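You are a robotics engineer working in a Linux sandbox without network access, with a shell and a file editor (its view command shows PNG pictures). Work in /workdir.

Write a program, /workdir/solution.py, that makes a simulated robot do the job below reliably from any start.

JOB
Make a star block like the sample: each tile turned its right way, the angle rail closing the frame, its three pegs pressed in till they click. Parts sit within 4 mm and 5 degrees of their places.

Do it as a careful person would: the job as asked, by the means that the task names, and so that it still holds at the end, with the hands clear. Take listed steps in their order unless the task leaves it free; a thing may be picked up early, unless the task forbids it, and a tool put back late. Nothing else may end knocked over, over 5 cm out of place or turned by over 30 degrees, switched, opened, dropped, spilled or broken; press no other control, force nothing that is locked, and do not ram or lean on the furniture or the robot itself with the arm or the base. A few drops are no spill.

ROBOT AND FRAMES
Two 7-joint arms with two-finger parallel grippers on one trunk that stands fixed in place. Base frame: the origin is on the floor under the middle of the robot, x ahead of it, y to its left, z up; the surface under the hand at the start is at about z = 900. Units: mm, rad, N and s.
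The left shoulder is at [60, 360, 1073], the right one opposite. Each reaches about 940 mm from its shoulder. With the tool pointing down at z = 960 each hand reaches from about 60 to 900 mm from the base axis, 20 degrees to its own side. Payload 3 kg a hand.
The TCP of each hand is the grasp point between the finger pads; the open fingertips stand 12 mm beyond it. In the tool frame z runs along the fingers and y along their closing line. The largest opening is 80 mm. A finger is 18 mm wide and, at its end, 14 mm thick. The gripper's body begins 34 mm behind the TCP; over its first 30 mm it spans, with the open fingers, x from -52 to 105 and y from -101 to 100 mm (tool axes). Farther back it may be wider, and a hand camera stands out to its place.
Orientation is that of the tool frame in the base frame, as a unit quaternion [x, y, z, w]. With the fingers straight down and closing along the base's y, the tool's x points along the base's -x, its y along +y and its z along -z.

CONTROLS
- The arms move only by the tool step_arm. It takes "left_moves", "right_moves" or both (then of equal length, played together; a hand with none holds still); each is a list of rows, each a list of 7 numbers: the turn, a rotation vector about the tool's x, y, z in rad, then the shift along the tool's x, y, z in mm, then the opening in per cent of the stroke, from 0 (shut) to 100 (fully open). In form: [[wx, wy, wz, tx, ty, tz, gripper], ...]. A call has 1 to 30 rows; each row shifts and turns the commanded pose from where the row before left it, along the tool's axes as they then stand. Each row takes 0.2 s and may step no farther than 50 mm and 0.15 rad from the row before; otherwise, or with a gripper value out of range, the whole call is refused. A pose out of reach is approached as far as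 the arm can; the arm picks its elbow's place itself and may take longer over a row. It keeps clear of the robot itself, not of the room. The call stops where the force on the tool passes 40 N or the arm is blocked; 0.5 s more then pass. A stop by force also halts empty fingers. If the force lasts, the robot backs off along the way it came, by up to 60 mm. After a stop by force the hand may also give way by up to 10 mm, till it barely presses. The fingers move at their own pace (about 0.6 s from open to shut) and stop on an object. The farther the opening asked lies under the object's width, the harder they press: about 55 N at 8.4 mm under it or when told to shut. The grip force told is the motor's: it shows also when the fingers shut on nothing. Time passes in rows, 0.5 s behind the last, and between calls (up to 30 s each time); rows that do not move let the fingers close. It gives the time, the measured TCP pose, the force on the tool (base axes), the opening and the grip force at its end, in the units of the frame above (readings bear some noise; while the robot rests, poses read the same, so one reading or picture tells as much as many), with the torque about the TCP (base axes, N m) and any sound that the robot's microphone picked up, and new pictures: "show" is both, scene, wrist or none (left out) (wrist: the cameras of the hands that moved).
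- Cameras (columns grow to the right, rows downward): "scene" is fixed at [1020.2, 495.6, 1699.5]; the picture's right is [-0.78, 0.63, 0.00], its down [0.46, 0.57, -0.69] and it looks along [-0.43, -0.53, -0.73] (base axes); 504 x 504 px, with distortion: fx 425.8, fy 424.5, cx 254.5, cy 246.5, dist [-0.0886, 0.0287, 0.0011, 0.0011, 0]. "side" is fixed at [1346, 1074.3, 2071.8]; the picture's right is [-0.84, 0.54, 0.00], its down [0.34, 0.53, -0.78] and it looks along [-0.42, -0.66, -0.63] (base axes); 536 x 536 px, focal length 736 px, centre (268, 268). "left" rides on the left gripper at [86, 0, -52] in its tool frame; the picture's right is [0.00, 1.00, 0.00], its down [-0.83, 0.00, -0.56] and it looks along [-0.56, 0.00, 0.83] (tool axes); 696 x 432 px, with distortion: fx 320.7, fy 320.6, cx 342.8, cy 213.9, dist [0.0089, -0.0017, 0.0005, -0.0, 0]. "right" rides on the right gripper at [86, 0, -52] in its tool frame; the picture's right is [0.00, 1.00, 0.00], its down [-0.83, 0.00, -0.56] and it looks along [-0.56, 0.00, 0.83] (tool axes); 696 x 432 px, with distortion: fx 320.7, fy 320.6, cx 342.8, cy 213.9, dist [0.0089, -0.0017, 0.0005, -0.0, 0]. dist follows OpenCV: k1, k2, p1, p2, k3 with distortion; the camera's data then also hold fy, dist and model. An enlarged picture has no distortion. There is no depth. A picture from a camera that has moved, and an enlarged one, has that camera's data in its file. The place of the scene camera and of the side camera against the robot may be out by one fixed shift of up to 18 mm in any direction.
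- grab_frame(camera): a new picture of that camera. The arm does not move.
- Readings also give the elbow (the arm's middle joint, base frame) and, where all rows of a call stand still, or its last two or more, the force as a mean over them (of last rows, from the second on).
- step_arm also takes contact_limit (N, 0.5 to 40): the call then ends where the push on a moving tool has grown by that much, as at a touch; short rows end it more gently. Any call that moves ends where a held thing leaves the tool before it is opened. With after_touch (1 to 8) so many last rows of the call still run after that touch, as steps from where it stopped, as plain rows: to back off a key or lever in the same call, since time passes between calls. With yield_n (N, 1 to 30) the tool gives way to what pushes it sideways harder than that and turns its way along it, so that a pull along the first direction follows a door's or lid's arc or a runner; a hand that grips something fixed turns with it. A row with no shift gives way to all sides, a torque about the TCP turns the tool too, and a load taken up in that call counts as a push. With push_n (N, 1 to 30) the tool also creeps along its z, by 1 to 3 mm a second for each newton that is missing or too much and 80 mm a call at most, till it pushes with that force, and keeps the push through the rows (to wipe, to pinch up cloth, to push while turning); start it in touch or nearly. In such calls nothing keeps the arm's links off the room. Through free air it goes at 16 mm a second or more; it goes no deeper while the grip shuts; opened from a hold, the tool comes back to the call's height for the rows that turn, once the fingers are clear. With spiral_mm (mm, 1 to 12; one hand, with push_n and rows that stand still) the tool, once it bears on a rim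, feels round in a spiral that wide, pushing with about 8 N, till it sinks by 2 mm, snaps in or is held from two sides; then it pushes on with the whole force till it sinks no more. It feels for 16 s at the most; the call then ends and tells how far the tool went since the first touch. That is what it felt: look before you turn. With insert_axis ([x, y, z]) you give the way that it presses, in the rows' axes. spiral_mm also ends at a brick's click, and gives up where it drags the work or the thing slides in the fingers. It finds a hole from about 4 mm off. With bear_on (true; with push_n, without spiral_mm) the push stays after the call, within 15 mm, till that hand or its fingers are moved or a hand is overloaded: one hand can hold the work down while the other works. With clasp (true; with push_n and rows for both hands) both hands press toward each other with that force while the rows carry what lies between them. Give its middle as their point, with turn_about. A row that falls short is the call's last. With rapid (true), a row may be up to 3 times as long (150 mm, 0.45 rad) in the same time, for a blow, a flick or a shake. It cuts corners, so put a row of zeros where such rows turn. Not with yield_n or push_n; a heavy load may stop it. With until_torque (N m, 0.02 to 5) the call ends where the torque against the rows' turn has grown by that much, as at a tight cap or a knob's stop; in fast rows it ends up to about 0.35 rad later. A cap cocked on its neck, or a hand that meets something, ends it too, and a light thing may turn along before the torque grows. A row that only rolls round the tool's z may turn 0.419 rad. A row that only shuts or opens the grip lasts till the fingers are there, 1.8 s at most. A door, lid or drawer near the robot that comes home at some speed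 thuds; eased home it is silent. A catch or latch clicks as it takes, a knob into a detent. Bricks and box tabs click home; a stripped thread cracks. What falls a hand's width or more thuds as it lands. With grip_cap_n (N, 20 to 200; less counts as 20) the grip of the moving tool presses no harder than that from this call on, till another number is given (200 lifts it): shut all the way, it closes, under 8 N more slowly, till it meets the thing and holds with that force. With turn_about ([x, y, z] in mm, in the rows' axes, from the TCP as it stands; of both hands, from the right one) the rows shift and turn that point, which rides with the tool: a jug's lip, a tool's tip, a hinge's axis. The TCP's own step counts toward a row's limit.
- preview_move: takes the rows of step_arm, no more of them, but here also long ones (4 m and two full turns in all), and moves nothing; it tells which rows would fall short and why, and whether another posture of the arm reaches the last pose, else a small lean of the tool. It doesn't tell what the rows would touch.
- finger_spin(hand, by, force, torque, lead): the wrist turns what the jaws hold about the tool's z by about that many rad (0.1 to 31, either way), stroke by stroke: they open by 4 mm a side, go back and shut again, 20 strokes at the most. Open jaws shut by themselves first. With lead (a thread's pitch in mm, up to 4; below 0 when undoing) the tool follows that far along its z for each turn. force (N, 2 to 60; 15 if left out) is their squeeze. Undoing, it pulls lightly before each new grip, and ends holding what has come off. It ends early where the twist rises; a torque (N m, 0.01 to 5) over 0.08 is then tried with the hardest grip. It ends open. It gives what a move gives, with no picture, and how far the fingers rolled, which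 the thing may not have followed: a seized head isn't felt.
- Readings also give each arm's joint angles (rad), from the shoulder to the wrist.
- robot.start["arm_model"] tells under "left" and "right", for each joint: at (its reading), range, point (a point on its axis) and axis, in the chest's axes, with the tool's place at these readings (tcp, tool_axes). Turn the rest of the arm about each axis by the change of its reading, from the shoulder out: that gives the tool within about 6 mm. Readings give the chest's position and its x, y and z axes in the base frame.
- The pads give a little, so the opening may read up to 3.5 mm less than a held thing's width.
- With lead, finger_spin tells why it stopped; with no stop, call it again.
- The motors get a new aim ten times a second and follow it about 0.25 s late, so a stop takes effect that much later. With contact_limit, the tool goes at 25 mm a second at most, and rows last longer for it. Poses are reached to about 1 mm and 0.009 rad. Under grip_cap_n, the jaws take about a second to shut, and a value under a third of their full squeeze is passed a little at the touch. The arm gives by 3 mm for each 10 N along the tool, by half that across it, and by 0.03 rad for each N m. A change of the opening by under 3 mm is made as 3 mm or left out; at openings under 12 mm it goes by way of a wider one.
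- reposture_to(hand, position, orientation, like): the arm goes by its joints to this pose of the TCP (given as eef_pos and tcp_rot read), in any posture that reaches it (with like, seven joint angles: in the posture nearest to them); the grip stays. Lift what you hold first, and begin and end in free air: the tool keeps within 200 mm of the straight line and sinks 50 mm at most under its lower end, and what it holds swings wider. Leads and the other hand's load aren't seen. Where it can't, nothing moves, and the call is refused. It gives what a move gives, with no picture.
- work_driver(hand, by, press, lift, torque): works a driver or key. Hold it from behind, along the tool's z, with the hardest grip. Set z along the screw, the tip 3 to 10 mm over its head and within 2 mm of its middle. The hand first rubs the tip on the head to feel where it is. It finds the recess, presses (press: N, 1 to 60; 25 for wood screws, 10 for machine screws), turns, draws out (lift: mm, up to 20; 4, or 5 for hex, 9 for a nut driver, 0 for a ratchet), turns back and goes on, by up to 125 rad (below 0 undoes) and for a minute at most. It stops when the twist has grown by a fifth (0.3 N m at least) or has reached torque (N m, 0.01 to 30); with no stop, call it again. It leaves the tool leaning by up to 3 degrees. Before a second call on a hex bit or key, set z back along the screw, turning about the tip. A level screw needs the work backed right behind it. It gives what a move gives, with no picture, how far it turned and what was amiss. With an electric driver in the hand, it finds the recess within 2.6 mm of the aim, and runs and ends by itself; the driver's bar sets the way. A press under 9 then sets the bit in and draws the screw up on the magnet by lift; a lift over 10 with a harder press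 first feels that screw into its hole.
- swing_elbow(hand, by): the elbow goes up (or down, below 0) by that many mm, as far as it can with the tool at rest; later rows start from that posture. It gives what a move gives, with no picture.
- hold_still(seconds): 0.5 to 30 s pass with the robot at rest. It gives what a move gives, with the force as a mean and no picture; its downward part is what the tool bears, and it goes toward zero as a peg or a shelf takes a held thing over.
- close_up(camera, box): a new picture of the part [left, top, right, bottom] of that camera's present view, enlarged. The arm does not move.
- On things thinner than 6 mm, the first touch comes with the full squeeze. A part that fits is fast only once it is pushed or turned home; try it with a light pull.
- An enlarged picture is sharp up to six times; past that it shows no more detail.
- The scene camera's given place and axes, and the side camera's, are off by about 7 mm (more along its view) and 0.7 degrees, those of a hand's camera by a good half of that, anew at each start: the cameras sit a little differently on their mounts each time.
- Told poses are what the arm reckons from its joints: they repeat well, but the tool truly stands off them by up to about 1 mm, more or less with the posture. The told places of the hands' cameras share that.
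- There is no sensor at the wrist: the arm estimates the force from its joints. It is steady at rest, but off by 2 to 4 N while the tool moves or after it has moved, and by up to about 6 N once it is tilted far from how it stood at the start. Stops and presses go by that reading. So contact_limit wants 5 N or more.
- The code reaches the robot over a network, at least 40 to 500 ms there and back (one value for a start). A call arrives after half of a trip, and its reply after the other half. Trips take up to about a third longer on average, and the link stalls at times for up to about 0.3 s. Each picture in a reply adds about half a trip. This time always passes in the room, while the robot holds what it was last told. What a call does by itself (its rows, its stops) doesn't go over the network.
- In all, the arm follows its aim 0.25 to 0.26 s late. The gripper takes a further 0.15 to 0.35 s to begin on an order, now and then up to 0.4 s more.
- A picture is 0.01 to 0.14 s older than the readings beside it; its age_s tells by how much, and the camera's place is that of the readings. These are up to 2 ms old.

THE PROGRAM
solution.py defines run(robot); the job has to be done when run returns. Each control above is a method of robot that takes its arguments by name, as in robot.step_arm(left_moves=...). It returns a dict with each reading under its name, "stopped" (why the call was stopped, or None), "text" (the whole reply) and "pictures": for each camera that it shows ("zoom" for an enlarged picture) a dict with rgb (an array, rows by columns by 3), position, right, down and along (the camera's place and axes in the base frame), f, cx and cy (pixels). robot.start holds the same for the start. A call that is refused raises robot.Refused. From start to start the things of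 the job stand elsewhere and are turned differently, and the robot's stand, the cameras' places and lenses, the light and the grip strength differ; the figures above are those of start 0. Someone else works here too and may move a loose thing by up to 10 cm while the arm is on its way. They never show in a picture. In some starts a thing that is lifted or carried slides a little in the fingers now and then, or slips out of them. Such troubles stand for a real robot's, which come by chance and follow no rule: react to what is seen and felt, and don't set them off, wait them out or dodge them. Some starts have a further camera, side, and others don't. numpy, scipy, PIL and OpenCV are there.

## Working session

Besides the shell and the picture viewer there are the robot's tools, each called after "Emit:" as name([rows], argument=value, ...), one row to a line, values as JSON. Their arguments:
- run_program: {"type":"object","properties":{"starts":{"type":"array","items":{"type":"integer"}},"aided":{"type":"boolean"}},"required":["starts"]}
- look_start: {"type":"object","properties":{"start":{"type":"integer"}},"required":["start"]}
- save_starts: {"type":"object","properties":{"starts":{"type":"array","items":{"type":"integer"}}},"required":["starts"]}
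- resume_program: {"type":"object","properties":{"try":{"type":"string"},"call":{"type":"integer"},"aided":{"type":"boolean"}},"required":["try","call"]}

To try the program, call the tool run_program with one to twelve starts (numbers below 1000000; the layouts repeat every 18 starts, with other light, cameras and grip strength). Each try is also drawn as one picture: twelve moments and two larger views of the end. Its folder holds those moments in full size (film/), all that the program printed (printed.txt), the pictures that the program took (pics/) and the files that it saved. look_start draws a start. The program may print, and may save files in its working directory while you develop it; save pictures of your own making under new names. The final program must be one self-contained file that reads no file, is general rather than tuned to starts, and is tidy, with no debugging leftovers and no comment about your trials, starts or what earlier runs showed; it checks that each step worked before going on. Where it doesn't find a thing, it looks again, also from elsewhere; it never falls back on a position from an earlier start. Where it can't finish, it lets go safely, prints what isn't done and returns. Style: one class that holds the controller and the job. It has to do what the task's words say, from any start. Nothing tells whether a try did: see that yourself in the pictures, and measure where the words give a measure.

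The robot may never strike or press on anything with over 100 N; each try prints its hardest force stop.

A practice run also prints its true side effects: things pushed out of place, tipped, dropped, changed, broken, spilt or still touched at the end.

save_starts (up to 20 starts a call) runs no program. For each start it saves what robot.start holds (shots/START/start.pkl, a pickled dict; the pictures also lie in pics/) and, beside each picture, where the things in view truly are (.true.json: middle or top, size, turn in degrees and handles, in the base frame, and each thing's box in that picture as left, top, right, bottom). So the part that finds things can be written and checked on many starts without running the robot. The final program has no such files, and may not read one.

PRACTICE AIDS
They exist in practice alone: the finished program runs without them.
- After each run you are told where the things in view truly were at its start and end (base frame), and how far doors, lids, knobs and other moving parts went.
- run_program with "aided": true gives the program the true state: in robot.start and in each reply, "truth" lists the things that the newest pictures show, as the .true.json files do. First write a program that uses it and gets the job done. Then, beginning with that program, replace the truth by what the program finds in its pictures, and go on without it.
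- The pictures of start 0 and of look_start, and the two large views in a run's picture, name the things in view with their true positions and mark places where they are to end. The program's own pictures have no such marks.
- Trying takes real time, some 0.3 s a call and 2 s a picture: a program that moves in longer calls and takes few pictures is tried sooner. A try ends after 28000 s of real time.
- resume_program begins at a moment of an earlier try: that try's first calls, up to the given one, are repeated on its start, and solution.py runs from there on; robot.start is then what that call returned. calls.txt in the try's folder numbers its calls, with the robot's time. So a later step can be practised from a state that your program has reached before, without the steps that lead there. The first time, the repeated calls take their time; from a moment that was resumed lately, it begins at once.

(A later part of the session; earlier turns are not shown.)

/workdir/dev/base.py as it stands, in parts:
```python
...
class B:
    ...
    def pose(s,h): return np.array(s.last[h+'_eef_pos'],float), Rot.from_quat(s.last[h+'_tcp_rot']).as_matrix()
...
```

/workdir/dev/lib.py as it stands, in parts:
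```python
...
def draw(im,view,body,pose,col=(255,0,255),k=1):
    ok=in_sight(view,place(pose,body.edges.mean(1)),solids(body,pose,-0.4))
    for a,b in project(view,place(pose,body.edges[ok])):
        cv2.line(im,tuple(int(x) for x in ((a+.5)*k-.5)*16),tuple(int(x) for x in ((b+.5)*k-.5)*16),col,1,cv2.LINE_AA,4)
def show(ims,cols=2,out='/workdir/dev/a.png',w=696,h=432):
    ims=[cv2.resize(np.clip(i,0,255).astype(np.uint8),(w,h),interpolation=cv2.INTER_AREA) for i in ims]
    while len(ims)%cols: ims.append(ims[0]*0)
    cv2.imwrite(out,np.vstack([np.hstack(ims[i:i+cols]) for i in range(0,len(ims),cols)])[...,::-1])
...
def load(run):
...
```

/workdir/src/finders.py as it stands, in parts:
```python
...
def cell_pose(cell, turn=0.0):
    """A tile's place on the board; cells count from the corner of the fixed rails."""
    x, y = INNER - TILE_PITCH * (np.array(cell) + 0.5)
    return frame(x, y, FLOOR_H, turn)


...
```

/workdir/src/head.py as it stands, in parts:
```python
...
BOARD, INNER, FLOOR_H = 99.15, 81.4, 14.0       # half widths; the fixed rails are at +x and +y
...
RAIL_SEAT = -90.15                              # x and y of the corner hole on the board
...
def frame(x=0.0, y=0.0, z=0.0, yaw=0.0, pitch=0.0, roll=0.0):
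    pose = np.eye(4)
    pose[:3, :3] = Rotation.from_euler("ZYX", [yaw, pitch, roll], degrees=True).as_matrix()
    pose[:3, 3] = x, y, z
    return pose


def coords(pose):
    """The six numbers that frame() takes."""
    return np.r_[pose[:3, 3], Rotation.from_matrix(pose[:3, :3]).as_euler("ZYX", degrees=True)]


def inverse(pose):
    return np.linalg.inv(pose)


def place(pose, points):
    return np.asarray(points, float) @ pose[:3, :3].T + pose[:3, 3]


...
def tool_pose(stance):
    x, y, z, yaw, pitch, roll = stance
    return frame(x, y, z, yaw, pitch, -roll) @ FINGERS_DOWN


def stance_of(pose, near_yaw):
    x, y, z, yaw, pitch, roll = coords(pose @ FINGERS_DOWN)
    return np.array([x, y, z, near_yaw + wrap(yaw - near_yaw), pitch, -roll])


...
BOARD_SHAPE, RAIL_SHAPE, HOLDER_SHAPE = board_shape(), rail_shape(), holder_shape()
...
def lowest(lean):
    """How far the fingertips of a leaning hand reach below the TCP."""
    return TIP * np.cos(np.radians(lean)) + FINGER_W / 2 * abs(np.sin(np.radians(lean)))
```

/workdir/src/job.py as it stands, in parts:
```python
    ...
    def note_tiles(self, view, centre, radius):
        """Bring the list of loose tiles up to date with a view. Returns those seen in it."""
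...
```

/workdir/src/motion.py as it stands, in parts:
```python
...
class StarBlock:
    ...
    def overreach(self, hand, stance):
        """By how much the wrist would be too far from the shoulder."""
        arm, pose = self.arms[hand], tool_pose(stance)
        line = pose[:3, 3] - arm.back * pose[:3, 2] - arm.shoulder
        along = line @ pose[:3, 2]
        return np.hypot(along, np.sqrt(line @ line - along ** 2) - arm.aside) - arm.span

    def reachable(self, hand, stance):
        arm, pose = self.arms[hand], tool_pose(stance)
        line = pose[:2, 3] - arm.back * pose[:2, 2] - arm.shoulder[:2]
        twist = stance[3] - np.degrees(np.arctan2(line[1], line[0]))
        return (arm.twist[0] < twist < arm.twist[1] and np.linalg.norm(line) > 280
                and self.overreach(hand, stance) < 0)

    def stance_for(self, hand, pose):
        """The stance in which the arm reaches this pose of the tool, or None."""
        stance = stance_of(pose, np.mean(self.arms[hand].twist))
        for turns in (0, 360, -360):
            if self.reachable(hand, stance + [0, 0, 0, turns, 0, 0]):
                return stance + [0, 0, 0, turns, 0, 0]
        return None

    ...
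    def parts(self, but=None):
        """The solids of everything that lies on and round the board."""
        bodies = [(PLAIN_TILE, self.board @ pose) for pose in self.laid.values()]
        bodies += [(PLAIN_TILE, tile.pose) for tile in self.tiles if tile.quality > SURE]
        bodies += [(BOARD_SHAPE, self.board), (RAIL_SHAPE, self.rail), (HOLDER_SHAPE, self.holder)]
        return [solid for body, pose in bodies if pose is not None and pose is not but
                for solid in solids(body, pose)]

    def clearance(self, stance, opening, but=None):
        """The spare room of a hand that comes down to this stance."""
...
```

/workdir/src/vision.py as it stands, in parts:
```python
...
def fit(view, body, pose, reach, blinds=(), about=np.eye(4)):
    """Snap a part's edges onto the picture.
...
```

```bash
cd /workdir && tail -22 runs/011_start0/log.txt; echo; tail -16 runs/011_start5/log.txt; echo; tail -16 runs/011_start12/log.txt; grep -c unwind runs/011*/log.txt; grep "unwind\|SLIP\|SOUND" runs/011*/log.txt | cut -c1-150
```

```text
  462 p57 c287   grasp 58 False 39.00 48.90
  466 p58 c290   hold 1.00 21 [-1.6 0.0 0.4 -0.0 0.6 0.0]
  469 p58 c292   down False [-0.2 0.0 -0.1 -0.1 0.0 -0.1] [1.1 -0.5 0.1]
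  477 p58 c297   push [705.5 -148.0 933.3 0.0 0.0 0.0] False [-0.5 -0.1 0.2 -0.1 0.1 0.0] [-0.6 -0.5 0.7]
  480 p59 c300 board 0.99 [0.0 0.1 -0.1]
  480 p59 c300   seat (3, 0) [1.9 -0.2] -0.18 0.94
  486 p59 c303   push [672.6 -114.2 933.3 89.9 0.0 0.0] False [-0.2 0.2 -0.1 0.1 0.0 -0.2] [-1.4 -0.9 1.6]
  491 p60 c306 board 0.99 [0.1 0.0 0.1]
  491 p60 c306   seat (3, 0) [0.1 -0.1] -0.17 1.00
  497 p61 c308 take right blue [881.1 2.7 922.2 184.1 36.0 0.0] [-1.1 0.5 0.0 -0.2] 1.12
  499 p62 c310 take right blue [880.0 3.1 924.7 184.0 36.0 0.0] [0.3 0.2 0.0 0.0] 1.15
  503 p62 c313   grasp 58 False 39.00 49.50
  507 p63 c316   hold 0.81 25 [-0.3 0.3 0.6 -0.0 -0.3 0.0]
  511 p63 c318   down False [-0.1 0.0 0.4 0.1 0.3 0.1] [0.1 1.1 -0.3]
  519 p63 c323   push [705.6 -188.2 933.3 180.0 0.0 0.0] False [0.0 0.3 0.1 0.2 -0.2 -0.1] [0.2 1.2 0.8]
  527 p64 c326 board 0.91 [-0.3 -0.2 -0.0]
  527 p64 c326   seat (3, 1) [0.3 -0.4] 0.11 1.00
  529 p65 c328 survey -60 -150 2 1 True True
  533 p66 c330 survey -90 190 2 1 True True
  536 p67 c332 survey -190 380 2 1 True True
  539 p68 c334 survey 100 160 3 1 True True
  543 p69 c336 survey 100 -200 5 2 True True

  507 p59 c296   down False [-0.3 -0.4 0.3 -0.1 0.0 -0.0] [-0.2 -0.6 1.4]
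  519 p60 c301 take right blue [566.4 -146.5 916.3 5.8 0.0 0.0] [-1.3 0.5 0.0 0.2] 1.12
  524 p60 c304   grasp 58 False 38.90 58.70
  527 p61 c307   hold 1.00 29 [-0.6 -0.1 0.2 -0.0 0.1 -0.0]
  531 p61 c309   down False [-0.4 0.0 -0.0 0.1 -0.1 -0.1] [-0.1 -0.5 -0.2]
  538 p61 c314   push [705.2 -87.6 933.3 0.4 0.0 0.0] False [0.1 0.1 -0.1 -0.0 0.2 0.3] [-0.5 -1.6 -1.2]
  542 p62 c317 board 0.90 [-0.1 0.2 -0.0]
  542 p62 c317   seat (3, 1) [1.6 0.7] 0.20 0.91
  548 p62 c320   push [672.0 -54.8 933.3 90.4 0.0 0.0] False [-0.0 -0.6 0.3 -0.2 -0.0 -0.2] [-1.1 0.0 -0.1]
  553 p63 c323 board 0.89 [0.4 -0.1 -0.0]
  553 p63 c323   seat (3, 1) [0.2 0.7] -0.01 0.95
  555 p64 c325 survey -60 -150 1 1 True True
  559 p65 c327 survey -90 190 1 1 True True
  562 p66 c329 survey -190 380 1 1 True True
  566 p67 c331 survey 100 160 1 1 True True
  569 p68 c333 survey 100 -200 4 2 True True

   94 p17 c43   grasp 58 False 39.10 45.20
   98 p18 c46   hold 1.00 22 [-4.6 0.1 1.9 -0.0 1.3 0.0]
  102 p18 c48   down False [0.3 0.4 0.2 0.2 0.3 -0.2] [-1.0 -2.1 0.1]
  110 p18 c53   push [744.0 -213.8 933.3 89.5 0.0 0.0] False [-0.7 -0.4 -0.1 0.1 -0.2 -0.2] [-3.8 -1.4 0.8]
  116 p19 c56 board 0.63 [0.9 -0.9 -0.9]
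  116 p19 c56   seat (0, 0) [1.4 7.2] 0.33 0.78
  122 p19 c59   push [777.1 -248.8 933.3 -1.4 0.0 0.0] False [-0.6 0.3 0.1 -0.1 0.1 -0.1] [-0.6 -1.7 0.0]
  125 p20 c62 board 0.57 [-1.2 -0.7 -0.2]
  125 p20 c62   NOT SEATED 0.65 [60.2 61.4 14.0 90.5 0.0 0.0]
  132 p21 c64 take right plain [530.4 -69.7 916.3 176.2 0.0 0.0] None None
  136 p22 c66 take right plain [697.4 -494.4 919.3 174.3 0.0 0.0] None None
  145 p23 c69 take right plain [517.8 -533.0 916.3 -72.9 0.0 0.0] [1.9 -3.0 0.0 -0.6] 0.84
  151 p23 c72   grasp 58 False 38.90 46.20
  156 p24 c75   hold 0.95 19 [-7.0 1.0 4.2 0.0 -0.1 -0.0]
  159 p24 c77 STOP right stopped in row 1 (right hand): the force on the tool changed by as muc [759.5 -209.3 937.8 -91.6 0.0 0.0] [-0.1 -4.1 12.0 0.1 -0.1 0.2]
  159 p24 c77   down True [-0.1 -4.1 12.3 0.1 -0.1 0.2] [-0.7 -1.4 2.2]
runs/011_start0/log.txt:0
runs/011_start1/log.txt:0
runs/011_start12/log.txt:0
runs/011_start5/log.txt:0
```

```bash
cd /workdir && awk 'NR>20 && NR%4==0' runs/011_start1/joints.txt | head -40
```

```text
r 42 [572.4 55.9 919.8 -1.0 0.0 -0.1] [0.641, 0.504, 0.047, 1.765, -0.03, 0.873, 0.717]
r 47 [721.2 -83.2 956.0 -0.3 0.2 0.0] [0.403, 0.635, -0.01, 1.445, 0.009, 1.065, 0.398]
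r 51 [725.8 -121.8 952.8 -0.3 -0.1 -0.1] [0.358, 0.602, -0.017, 1.508, 0.012, 1.028, 0.342]
r 55 [681.8 -124.6 1085.7 0.0 19.7 -0.0] [0.333, 0.644, -0.012, 1.056, 0.115, 1.768, 0.326]
r 61 [460.5 -55.2 916.4 5.5 -0.1 0.2] [0.532, 0.11, 0.117, 2.379, -0.026, 0.653, 0.574]
r 66 [726.2 -123.1 933.5 -0.3 -0.1 -0.1] [0.339, 0.625, 0.003, 1.524, 0.0, 0.99, 0.347]
r 70 [726.3 -161.3 933.0 -0.3 -0.1 0.2] [0.297, 0.59, -0.007, 1.585, 0.0, 0.967, 0.297]
r 75 [457.9 -193.6 991.6 -8.4 0.1 0.0] [0.326, -0.236, 0.07, 2.555, 0.024, 0.826, 0.524]
r 80 [458.1 -194.0 941.9 -8.4 0.1 0.0] [0.319, -0.134, 0.077, 2.601, 0.019, 0.677, 0.527]
r 85 [726.7 -162.3 938.6 -0.5 -0.1 -0.0] [0.291, 0.581, -0.003, 1.583, 0.002, 0.976, 0.295]
r 89 [725.8 -177.7 933.7 -0.5 0.0 -0.2] [0.271, 0.572, -0.005, 1.611, 0.009, 0.956, 0.271]
r 95 [465.2 -371.9 937.1 91.1 0.1 -0.2] [0.133, -0.201, -0.169, 2.686, -0.056, 0.658, -1.578]
r 99 [707.6 -183.8 963.9 89.8 0.2 0.3] [0.283, 0.475, -0.019, 1.688, 0.005, 0.976, -1.306]
r 104 [707.3 -185.0 960.9 89.8 0.1 0.2] [0.276, 0.476, -0.014, 1.693, 0.003, 0.969, -1.306]
r 108 [690.0 -184.4 963.7 89.4 -0.2 -0.0] [0.305, 0.426, -0.04, 1.765, 0.024, 0.951, -1.302]
r 113 [725.0 -217.2 933.4 -0.3 -0.0 0.2] [0.45, 0.562, -0.279, 1.656, 0.178, 0.949, 0.113]
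r 119 [487.3 12.7 935.9 89.4 0.1 0.1] [0.644, 0.232, 0.075, 2.142, -0.028, 0.768, -0.824]
r 123 [667.9 -63.3 963.2 89.6 -0.1 -0.1] [0.48, 0.494, -0.03, 1.658, 0.019, 0.99, -1.122]
r 128 [667.6 -63.5 959.3 89.6 0.0 -0.2] [0.473, 0.497, -0.023, 1.663, 0.016, 0.983, -1.119]
r 132 [650.5 -62.5 963.2 89.7 -0.0 0.2] [0.508, 0.447, -0.047, 1.735, 0.023, 0.958, -1.114]
r 138 [470.8 -304.1 916.4 6.7 -0.0 -0.2] [0.532, -0.129, -0.412, 2.67, -0.087, 0.592, 0.082]
r 143 [681.5 -122.4 955.9 -0.5 0.0 -0.0] [0.613, 0.485, -0.283, 1.717, 0.161, 0.962, 0.274]
r 147 [686.3 -161.0 953.2 -0.3 -0.0 0.1] [0.564, 0.466, -0.29, 1.756, 0.155, 0.944, 0.216]
r 151 [682.7 -123.3 1085.0 -0.2 20.0 0.0] [0.457, 0.668, -0.22, 1.03, 0.23, 1.794, 0.276]
r 156 [650.5 -103.3 963.1 89.4 -0.2 -0.2] [0.431, 0.4, -0.024, 1.808, 0.017, 0.937, -1.162]
r 162 [572.0 -346.3 919.5 181.1 -0.2 0.0] [0.216, 0.129, -0.188, 2.344, 0.037, 0.674, -3.163]
r 167 [682.5 -162.7 955.3 179.4 0.1 0.0] [0.412, 0.435, -0.119, 1.778, 0.061, 0.93, -2.862]
r 171 [685.1 -201.4 953.2 180.0 0.3 -0.1] [0.386, 0.415, -0.152, 1.817, 0.073, 0.909, -2.939]
r 175 [682.8 -124.2 1085.1 -0.2 20.3 -0.1] [0.621, 0.716, -0.515, 1.014, 0.4, 1.831, 0.197]
r 181 [466.2 -126.5 916.5 89.8 -0.1 -0.1] [0.955, 0.024, -0.433, 2.496, 0.019, 0.625, -1.059]
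r 186 [666.8 -184.7 933.5 89.4 0.1 0.1] [0.74, 0.456, -0.501, 1.878, 0.276, 0.876, -1.456]
r 190 [628.3 -184.1 933.2 89.8 -0.0 0.2] [0.81, 0.354, -0.532, 2.033, 0.243, 0.812, -1.429]
r 195 [469.0 196.5 992.1 104.5 0.0 -0.0] [1.211, 0.532, -0.339, 1.555, 0.192, 1.089, -0.997]
r 200 [468.7 196.4 941.6 104.9 -0.0 -0.2] [1.21, 0.588, -0.33, 1.599, 0.218, 0.99, -1.019]
r 205 [627.8 -62.9 933.9 89.7 -0.0 0.2] [0.927, 0.48, -0.492, 1.84, 0.281, 0.89, -1.26]
r 209 [612.7 -62.6 933.1 89.6 0.2 0.0] [0.958, 0.445, -0.504, 1.895, 0.274, 0.871, -1.246]
r 215 [646.2 55.5 939.1 91.5 -0.1 -0.2] [0.932, 0.703, -0.415, 1.442, 0.307, 1.063, -1.143]
r 219 [627.5 -103.4 962.7 89.7 -0.2 0.1] [0.915, 0.386, -0.532, 1.901, 0.248, 0.916, -1.302]
r 224 [626.9 -103.7 959.6 89.2 -0.2 -0.0] [0.937, 0.396, -0.557, 1.902, 0.264, 0.913, -1.306]
r 228 [609.8 -102.9 963.4 89.8 0.0 -0.2] [0.939, 0.34, -0.536, 1.962, 0.22, 0.899, -1.276]
```

```bash
cd /workdir && head -22 runs/011_start12/log.txt; cat > dev/t16.py <<'EOF'
exec(open('/workdir/dev/lib.py').read())
g=load('011_start5'); v,j=g(g.n-1)
j.note_tiles(v,place(j.board,[100,-200,0]),340)
for t in j.tiles: print(t.kind,coords(t.pose)[:4],t.quality)
t=[t for t in j.tiles if t.kind=='blue'][0]
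print(coords(inverse(j.board)@j.rail), coords(inverse(j.board)@inverse(j.fixtures[1][0])))
for side in (0,90,180,270):
    for lean in (-30,-25,-20,-15,0,15,20,25,30,36):
        back = 24 * np.sin(np.radians(lean))
        hold = frame(yaw=side) @ tool_pose([back, 0, 4 + lowest(lean), 0, lean, 0])
        st=stance_of(t.pose@hold,45)
        o=j.overreach('right',st)
        if o<5:
            f=j.fixtures; j.fixtures=[]; c0=j.clearance(st,48,t.pose); j.fixtures=f[:1]; c1=j.clearance(st,48,t.pose); j.fixtures=f
            print(side,lean,st,round(o,1),j.reachable('right',st),round(c0,1),round(c1,1),round(j.clearance(st,48,t.pose),1))
g=load('011_start12'); ims=[]
for k in (1,17,18,19,20,22):
    v,j=g(k); im=v.image.clip(0,255).astype(np.uint8).copy()
    if k in(19,20): draw(im,v,BOARD_SHAPE,j.board)
    ims.append(im)
show(ims)
EOF
python3 dev/t16.py
```

```text
    9 p1 c5 cal right [718.3 -274.6 1134.1 0.0 20.0 0.0] 1.00
   11 p2 c7 cal right [620.8 -274.6 1071.4 0.0 -15.0 0.0] 0.68
   16 p3 c9 cal right [710.4 -297.4 1113.4 90.0 10.1 -0.0] 0.98
   19 p4 c11 cal right [683.4 -274.6 1132.5 180.0 25.0 -0.0] 1.00
   19 p4 c11 mount right [0.1 6.1 4.2 0.6 -0.2 0.6] [714.6 -274.7 900.5 -0.8 0.0 0.0] 0.84
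   28 p6 c15 sample p0b1b2p0b3r3r2b0b2r0r1b1p0b0b3p0
   39 p7 c18 cal left [603.7 -234.2 1099.4 -20.0 -15.0 0.0] 0.76
   41 p8 c20 cal left [637.2 -229.9 1071.3 -30.0 -15.0 -0.0] 0.84
   44 p9 c22 cal left [694.2 -158.3 1075.8 -80.0 -20.0 0.0] 0.85
   49 p10 c24 cal left [654.6 -252.9 1124.6 -200.0 35.0 0.1] 1.00
   49 p10 c24 mount left [-2.6 0.5 0.6 0.0 -0.3 0.1] [715.7 -274.5 903.1 -0.5 0.0 0.0] 0.36
   61 p11 c28 survey -60 -150 13 12 False False
   66 p12 c30 survey -90 190 15 14 False True
   70 p13 c32 survey -190 380 15 14 False True
   75 p14 c34 survey 100 160 15 14 False True
   79 p15 c36 survey 100 -200 17 15 True True
   83 p16 c38 survey -200 -150 17 16 True True
   89 p17 c40 take right plain [618.3 -94.4 919.3 88.7 0.0 0.0] [2.4 -3.2 0.0 -0.9] 1.03
   94 p17 c43   grasp 58 False 39.10 45.20
   98 p18 c46   hold 1.00 22 [-4.6 0.1 1.9 -0.0 1.3 0.0]
  102 p18 c48   down False [0.3 0.4 0.2 0.2 0.3 -0.2] [-1.0 -2.1 0.1]
  110 p18 c53   push [744.0 -213.8 933.3 89.5 0.0 0.0] False [-0.7 -0.4 -0.1 0.1 -0.2 -0.2] [-3.8 -1.4 0.8]
blue [ 894.82 -295.46  903.    -89.77] 1.0
plain [ 746.36 -296.51  903.     85.15] 0.8911111111111112
plain [1090.93 -417.53  900.     -1.67] 0.6944444444444444
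plain [1090.02 -461.43  900.     10.38] 0.6666666666666666
[ 145.22 -143.58    0.     89.94    0.      0.  ] [  34.2  -365.25  113.13  112.22   62.      0.39]
90 -30 [ 882.82 -295.51  922.15    0.23  -30.      0.  ] -66.2 True -0.4 -0.4 -31.5
90 -25 [ 884.68 -295.5   921.95    0.23  -25.      0.  ] -52.1 True 0.8 0.8 -33.5
90 -20 [ 886.61 -295.49  921.64    0.23  -20.      0.  ] -36.3 True 2.2 2.2 -35.8
90 -15 [ 888.61 -295.49  921.21    0.23  -15.      0.  ] -19.1 True 7.0 7.0 -36.2
270 15 [ 888.61 -295.49  921.21  180.23   15.     -0.  ] -19.1 True 7.0 7.0 -36.2
270 20 [ 886.61 -295.49  921.64  180.23   20.     -0.  ] -36.3 True 7.0 7.0 -35.8
270 25 [ 884.68 -295.5   921.95  180.23   25.     -0.  ] -52.1 True 7.0 7.0 -33.5
270 30 [ 882.82 -295.51  922.15  180.23   30.     -0.  ] -66.2 True 7.0 7.0 -31.5
270 36 [ 880.71 -295.52  922.24  180.23   36.     -0.  ] -80.6 True 7.0 7.0 -36.2
```

View /workdir/dev/a.png

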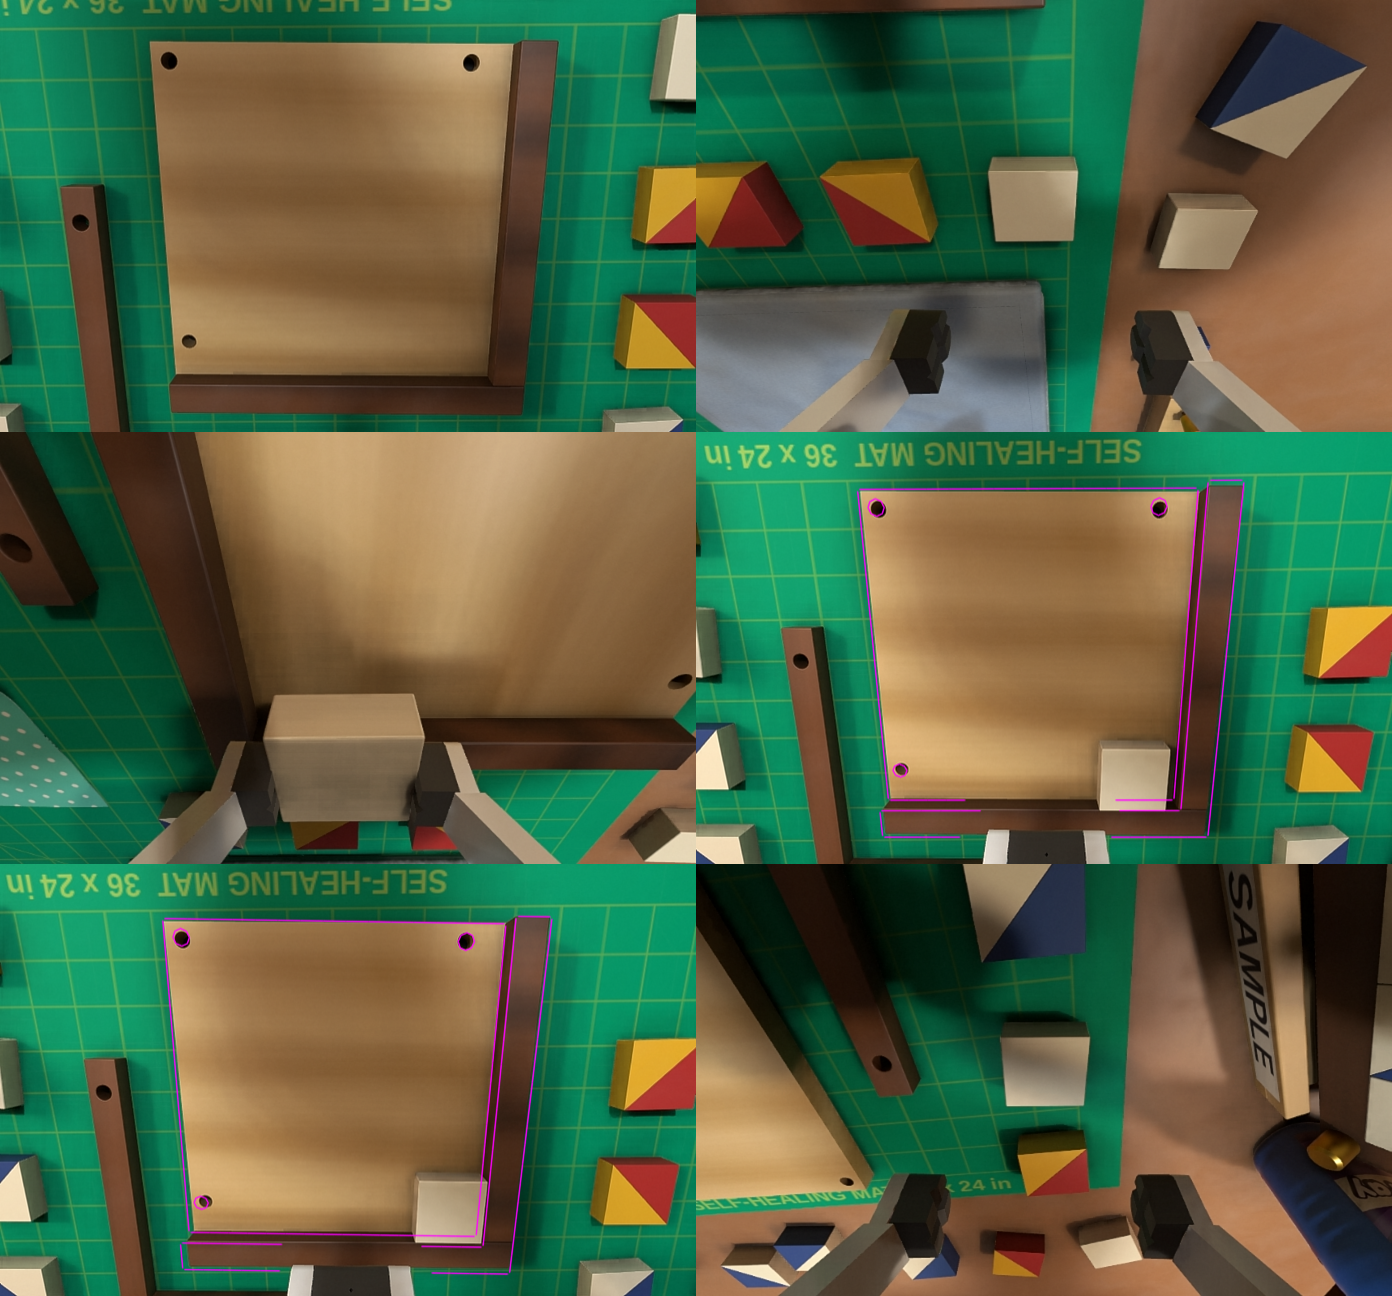

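```bash
cd /workdir && cat > dev/t16.py <<'EOF'
exec(open('/workdir/dev/lib.py').read())
for run in ('011_start5','011_start0'):
  g=load(run); v,j=g(g.n-1)
  j.note_tiles(v,place(j.board,[100,-200,0]),340)
  t=[t for t in j.tiles if t.kind=='blue'][0]
  for side in (45,135,225,315):
    for lean in (-30,-25,-20,-15,15,20,25,30,36):
        back = 12.3 * np.sin(np.radians(lean))
        hold = frame(yaw=side) @ tool_pose([back, 0, 4 + lowest(lean), 0, lean, 0])
        st=j.stance_for('right',t.pose@hold)
        if st is not None: print(side,lean,st,round(j.overreach('right',st),1),round(j.clearance(st,66,t.pose),1))
g=load('011_start1'); v,j=g(g.n-1); j.laid[(3,3)]=cell_pose((3,3))
print(coords(j.rail))
for axis, along, side, lean in itertools.product((0, 1), (42,90), (0, 180), (0,15,-15)):
    ahead, aside = np.eye(3)[axis], np.eye(3)[1 - axis]
    grip = frame(*along * aside, 90 * (1 - axis) + side)
    hold = grip @ tool_pose([0, 0, 3.5 + lowest(lean), 0, lean, 0])
    slant = frame(*along * aside, 3 * (2 * axis - 1)) @ frame(*-along * aside)
    pose = frame(*-16.5 * ahead - 1.5 * aside) @ frame(RAIL_SEAT, RAIL_SEAT, FLOOR_H) @ slant
    stance, landing = (j.stance_for("right", each @ hold) for each in (j.rail, j.board @ pose))
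    print(axis,along,side,lean,stance,landing,stance is not None and round(j.clearance(stance,36,j.rail),1),landing is not None and round(j.clearance(landing,22,j.rail),1))
g=load('011_start12'); v,j=g(2); im=v.image.clip(0,255).astype(np.uint8).copy()
f=fit(v, BOARD_SHAPE, j.board, [12, 12, 14, 2, 0, 0]); print(coords(j.board),coords(f.pose),f.quality)
f=fit(v, BOARD_SHAPE, f.pose, [3, 3, 3, 1, 1.5, 1.5]); print(coords(f.pose),f.quality)
draw(im,v,BOARD_SHAPE,f.pose); show([im],1,w=1044,h=648)
EOF
python3 dev/t16.py
```

```text
45 -30 [ 890.46 -291.13  922.15  -44.77  -30.      0.  ] -26.4 -7.9
45 -25 [ 891.13 -291.8   921.95  -44.77  -25.      0.  ] -17.4 -7.6
45 -20 [ 891.83 -292.5   921.64  -44.77  -20.      0.  ] -7.6 0.6
135 -30 [ 890.49 -299.83  922.15   45.23  -30.     -0.  ] -37.0 -23.9
135 -25 [ 891.16 -299.15  921.95   45.23  -25.     -0.  ] -26.6 -27.4
135 -20 [ 891.86 -298.45  921.64   45.23  -20.      0.  ] -15.1 -24.5
135 -15 [ 892.58 -297.72  921.21   45.23  -15.      0.  ] -2.7 -18.3
225 20 [ 891.83 -292.5   921.64  135.23   20.      0.  ] -7.6 1.7
225 25 [ 891.13 -291.8   921.95  135.23   25.      0.  ] -17.4 5.8
225 30 [ 890.46 -291.13  922.15  135.23   30.      0.  ] -26.4 7.0
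225 36 [ 889.69 -290.37  922.24  135.23   36.     -0.  ] -35.9 7.0
45 -30 [ 889.87 -392.48  922.15  -45.15  -30.      0.  ] -37.2 -6.7
45 -25 [ 890.54 -393.16  921.95  -45.15  -25.      0.  ] -27.0 -5.8
45 -20 [ 891.24 -393.86  921.64  -45.15  -20.      0.  ] -15.9 0.6
45 -15 [ 891.96 -394.59  921.21  -45.15  -15.     -0.  ] -3.9 -1.2
135 -30 [ 889.85 -401.18  922.15   44.85  -30.     -0.  ] -31.1 -24.4
135 -25 [ 890.52 -400.51  921.95   44.85  -25.      0.  ] -21.8 -28.2
135 -20 [ 891.22 -399.81  921.64   44.85  -20.      0.  ] -11.6 -23.2
135 -15 [ 891.95 -399.09  921.21   44.85  -15.      0.  ] -0.5 -17.4
225 15 [ 891.96 -394.59  921.21  134.85   15.      0.  ] -3.9 -1.2
225 20 [ 891.24 -393.86  921.64  134.85   20.      0.  ] -15.9 3.0
225 25 [ 890.54 -393.16  921.95  134.85   25.      0.  ] -27.0 7.0
225 30 [ 889.87 -392.48  922.15  134.85   30.      0.  ] -37.2 7.0
225 36 [ 889.11 -391.72  922.24  134.85   36.      0.  ] -48.0 7.0
[ 555.23 -214.19  917.     -3.78    0.      0.  ]
0 42 0 0 [ 558.   -172.28  932.8    86.22    0.      0.  ] [ 558.33 -172.55  932.8    86.54    0.      0.  ] -5.6 0.6
0 42 0 15 [ 558.   -172.28  934.71   86.22   15.      0.  ] [ 558.33 -172.55  934.71   86.54   15.      0.  ] -5.9 0.7
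0 42 0 -15 [ 558.   -172.28  934.71   86.22  -15.     -0.  ] [ 558.33 -172.55  934.71   86.54  -15.      0.  ] -5.8 0.0
0 42 180 0 None None False False
0 42 180 15 None None False False
0 42 180 -15 None None False False
0 90 0 0 [ 561.16 -124.39  932.8    86.22    0.      0.  ] [ 558.71 -124.55  932.8    86.54    0.      0.  ] -8.2 0.5
0 90 0 15 [ 561.16 -124.39  934.71   86.22   15.      0.  ] [ 558.71 -124.55  934.71   86.54   15.      0.  ] -8.5 0.4
0 90 0 -15 [ 561.16 -124.39  934.71   86.22  -15.     -0.  ] [ 558.71 -124.55  934.71   86.54  -15.      0.  ] -8.5 0.3
0 90 180 0 None None False False
0 90 180 15 None None False False
0 90 180 -15 None None False False
1 42 0 0 [ 597.13 -216.96  932.8    -3.78    0.      0.  ] [ 614.87 -230.01  932.8     2.54    0.      0.  ] -13.5 0.6
1 42 0 15 [ 597.13 -216.96  934.71   -3.78   15.     -0.  ] [ 614.87 -230.01  934.71    2.54   15.      0.  ] -13.5 0.7
1 42 0 -15 [ 597.13 -216.96  934.71   -3.78  -15.      0.  ] [ 614.87 -230.01  934.71    2.54  -15.     -0.  ] -11.2 0.4
1 42 180 0 [ 597.13 -216.96  932.8   176.22    0.      0.  ] [ 614.87 -230.01  932.8   182.54    0.      0.  ] -13.5 0.6
1 42 180 15 [ 597.13 -216.96  934.71  176.22   15.      0.  ] [ 614.87 -230.01  934.71  182.54   15.      0.  ] -11.2 0.4
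1 42 180 -15 [ 597.13 -216.96  934.71  176.22  -15.      0.  ] [ 614.87 -230.01  934.71  182.54  -15.      0.  ] -13.5 0.7
1 90 0 0 [ 645.03 -220.13  932.8    -3.78    0.      0.  ] [ 662.87 -230.39  932.8     2.54    0.      0.  ] -13.5 -0.2
1 90 0 15 [ 645.03 -220.13  934.71   -3.78   15.     -0.  ] [ 662.87 -230.39  934.71    2.54   15.      0.  ] -13.4 0.0
1 90 0 -15 [ 645.03 -220.13  934.71   -3.78  -15.      0.  ] [ 662.87 -230.39  934.71    2.54  -15.     -0.  ] -13.5 -0.3
1 90 180 0 [ 645.03 -220.13  932.8   176.22    0.      0.  ] [ 662.87 -230.39  932.8   182.54    0.      0.  ] -13.5 -0.2
1 90 180 15 [ 645.03 -220.13  934.71  176.22   15.      0.  ] [ 662.87 -230.39  934.71  182.54   15.      0.  ] -13.5 -0.3
1 90 180 -15 [ 645.03 -220.13  934.71  176.22  -15.      0.  ] [ 662.87 -230.39  934.71  182.54  -15.      0.  ] -13.4 0.0
[ 710.26 -274.6   903.     -0.22    0.      0.  ] [ 706.12 -275.29  903.7    -0.23    0.      0.  ] 0.6646706586826348
[ 706.08 -275.3   903.73   -0.24    0.04   -0.03] 0.6826347305389222
```

View /workdir/dev/a.png

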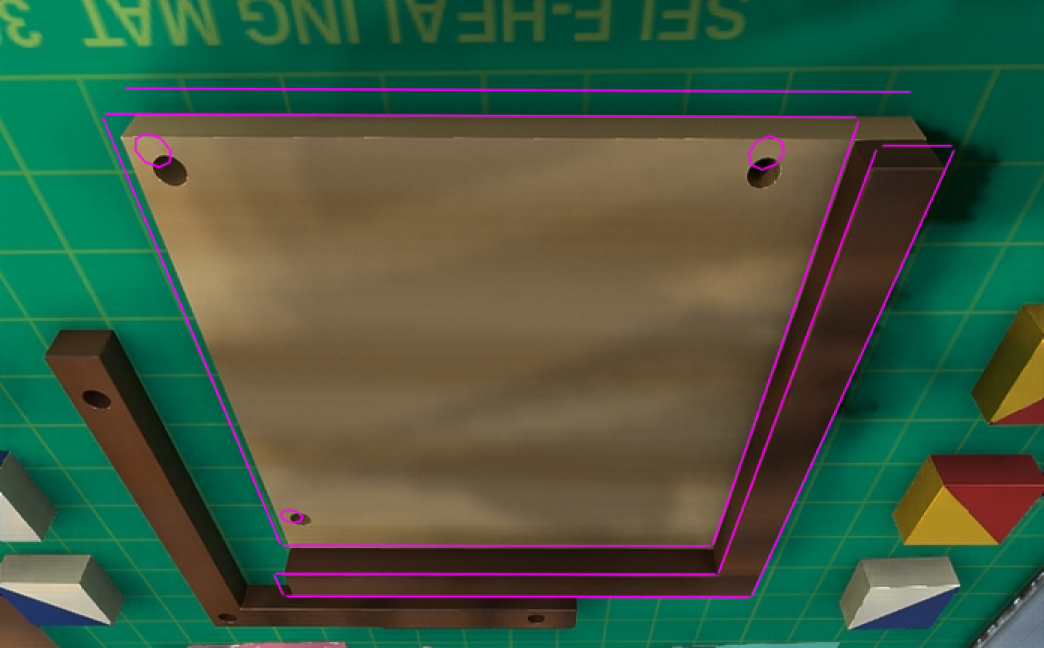

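```bash
cd /workdir && tail -9 runs/011_start1/log.txt; cat > dev/t16.py <<'EOF'
exec(open('/workdir/dev/lib.py').read())
g=load('011_start1'); ims=[]
for k in range(g.n-4,g.n):
    v,j=g(k); im=v.image.clip(0,255).astype(np.uint8).copy()
    if k==g.n-1:
        draw(im,v,RAIL_SHAPE,j.rail,(0,255,255))
        f = fit(v, RAIL_SHAPE, j.rail, [20, 20, 0, 5, 0, 0], j.parts(j.rail)); print(f.quality,coords(f.pose))
        draw(im,v,RAIL_SHAPE,f.pose)
    ims.append(im)
show(ims)
EOF
python3 dev/t16.py
```

```text
  640 p68 c346 rail [768.1 -268.6 918.8 179.6 0.0 0.0] [-0.8 0.5 0.0 0.0 0.0 0.0]
  645 p68 c349   grasp 36 False 17.20 37.70
  650 p69 c352   hold 0.88 30 [-1.0 0.7 0.2 -0.0 -1.1 -0.0]
  654 p69 c354   down False [-0.1 -0.4 -0.2 -0.1 -0.1 0.1] [-0.2 0.6 -0.8]
  661 p70 c358 board 0.91 [-0.2 -0.0 -0.0]
  661 p70 c358   rail seat 0.96 [19.3 1.2 10.5 1.4 19.5 9.9]
  669 p70 c361   push [552.6 -170.9 924.3 89.5 0.0 0.0] False [0.1 0.4 1.4 -0.0 -0.0 0.2] [-0.5 0.1 4.5]
  674 p71 c364 board 0.74 [0.1 -0.3 0.1]
  674 p71 c364   rail seat 0.55 [21.1 0.7 20.5 0.8 21.1 1.4]
0.5581395348837209 [ 553.65 -214.21  917.     -0.61    0.      0.  ]
```

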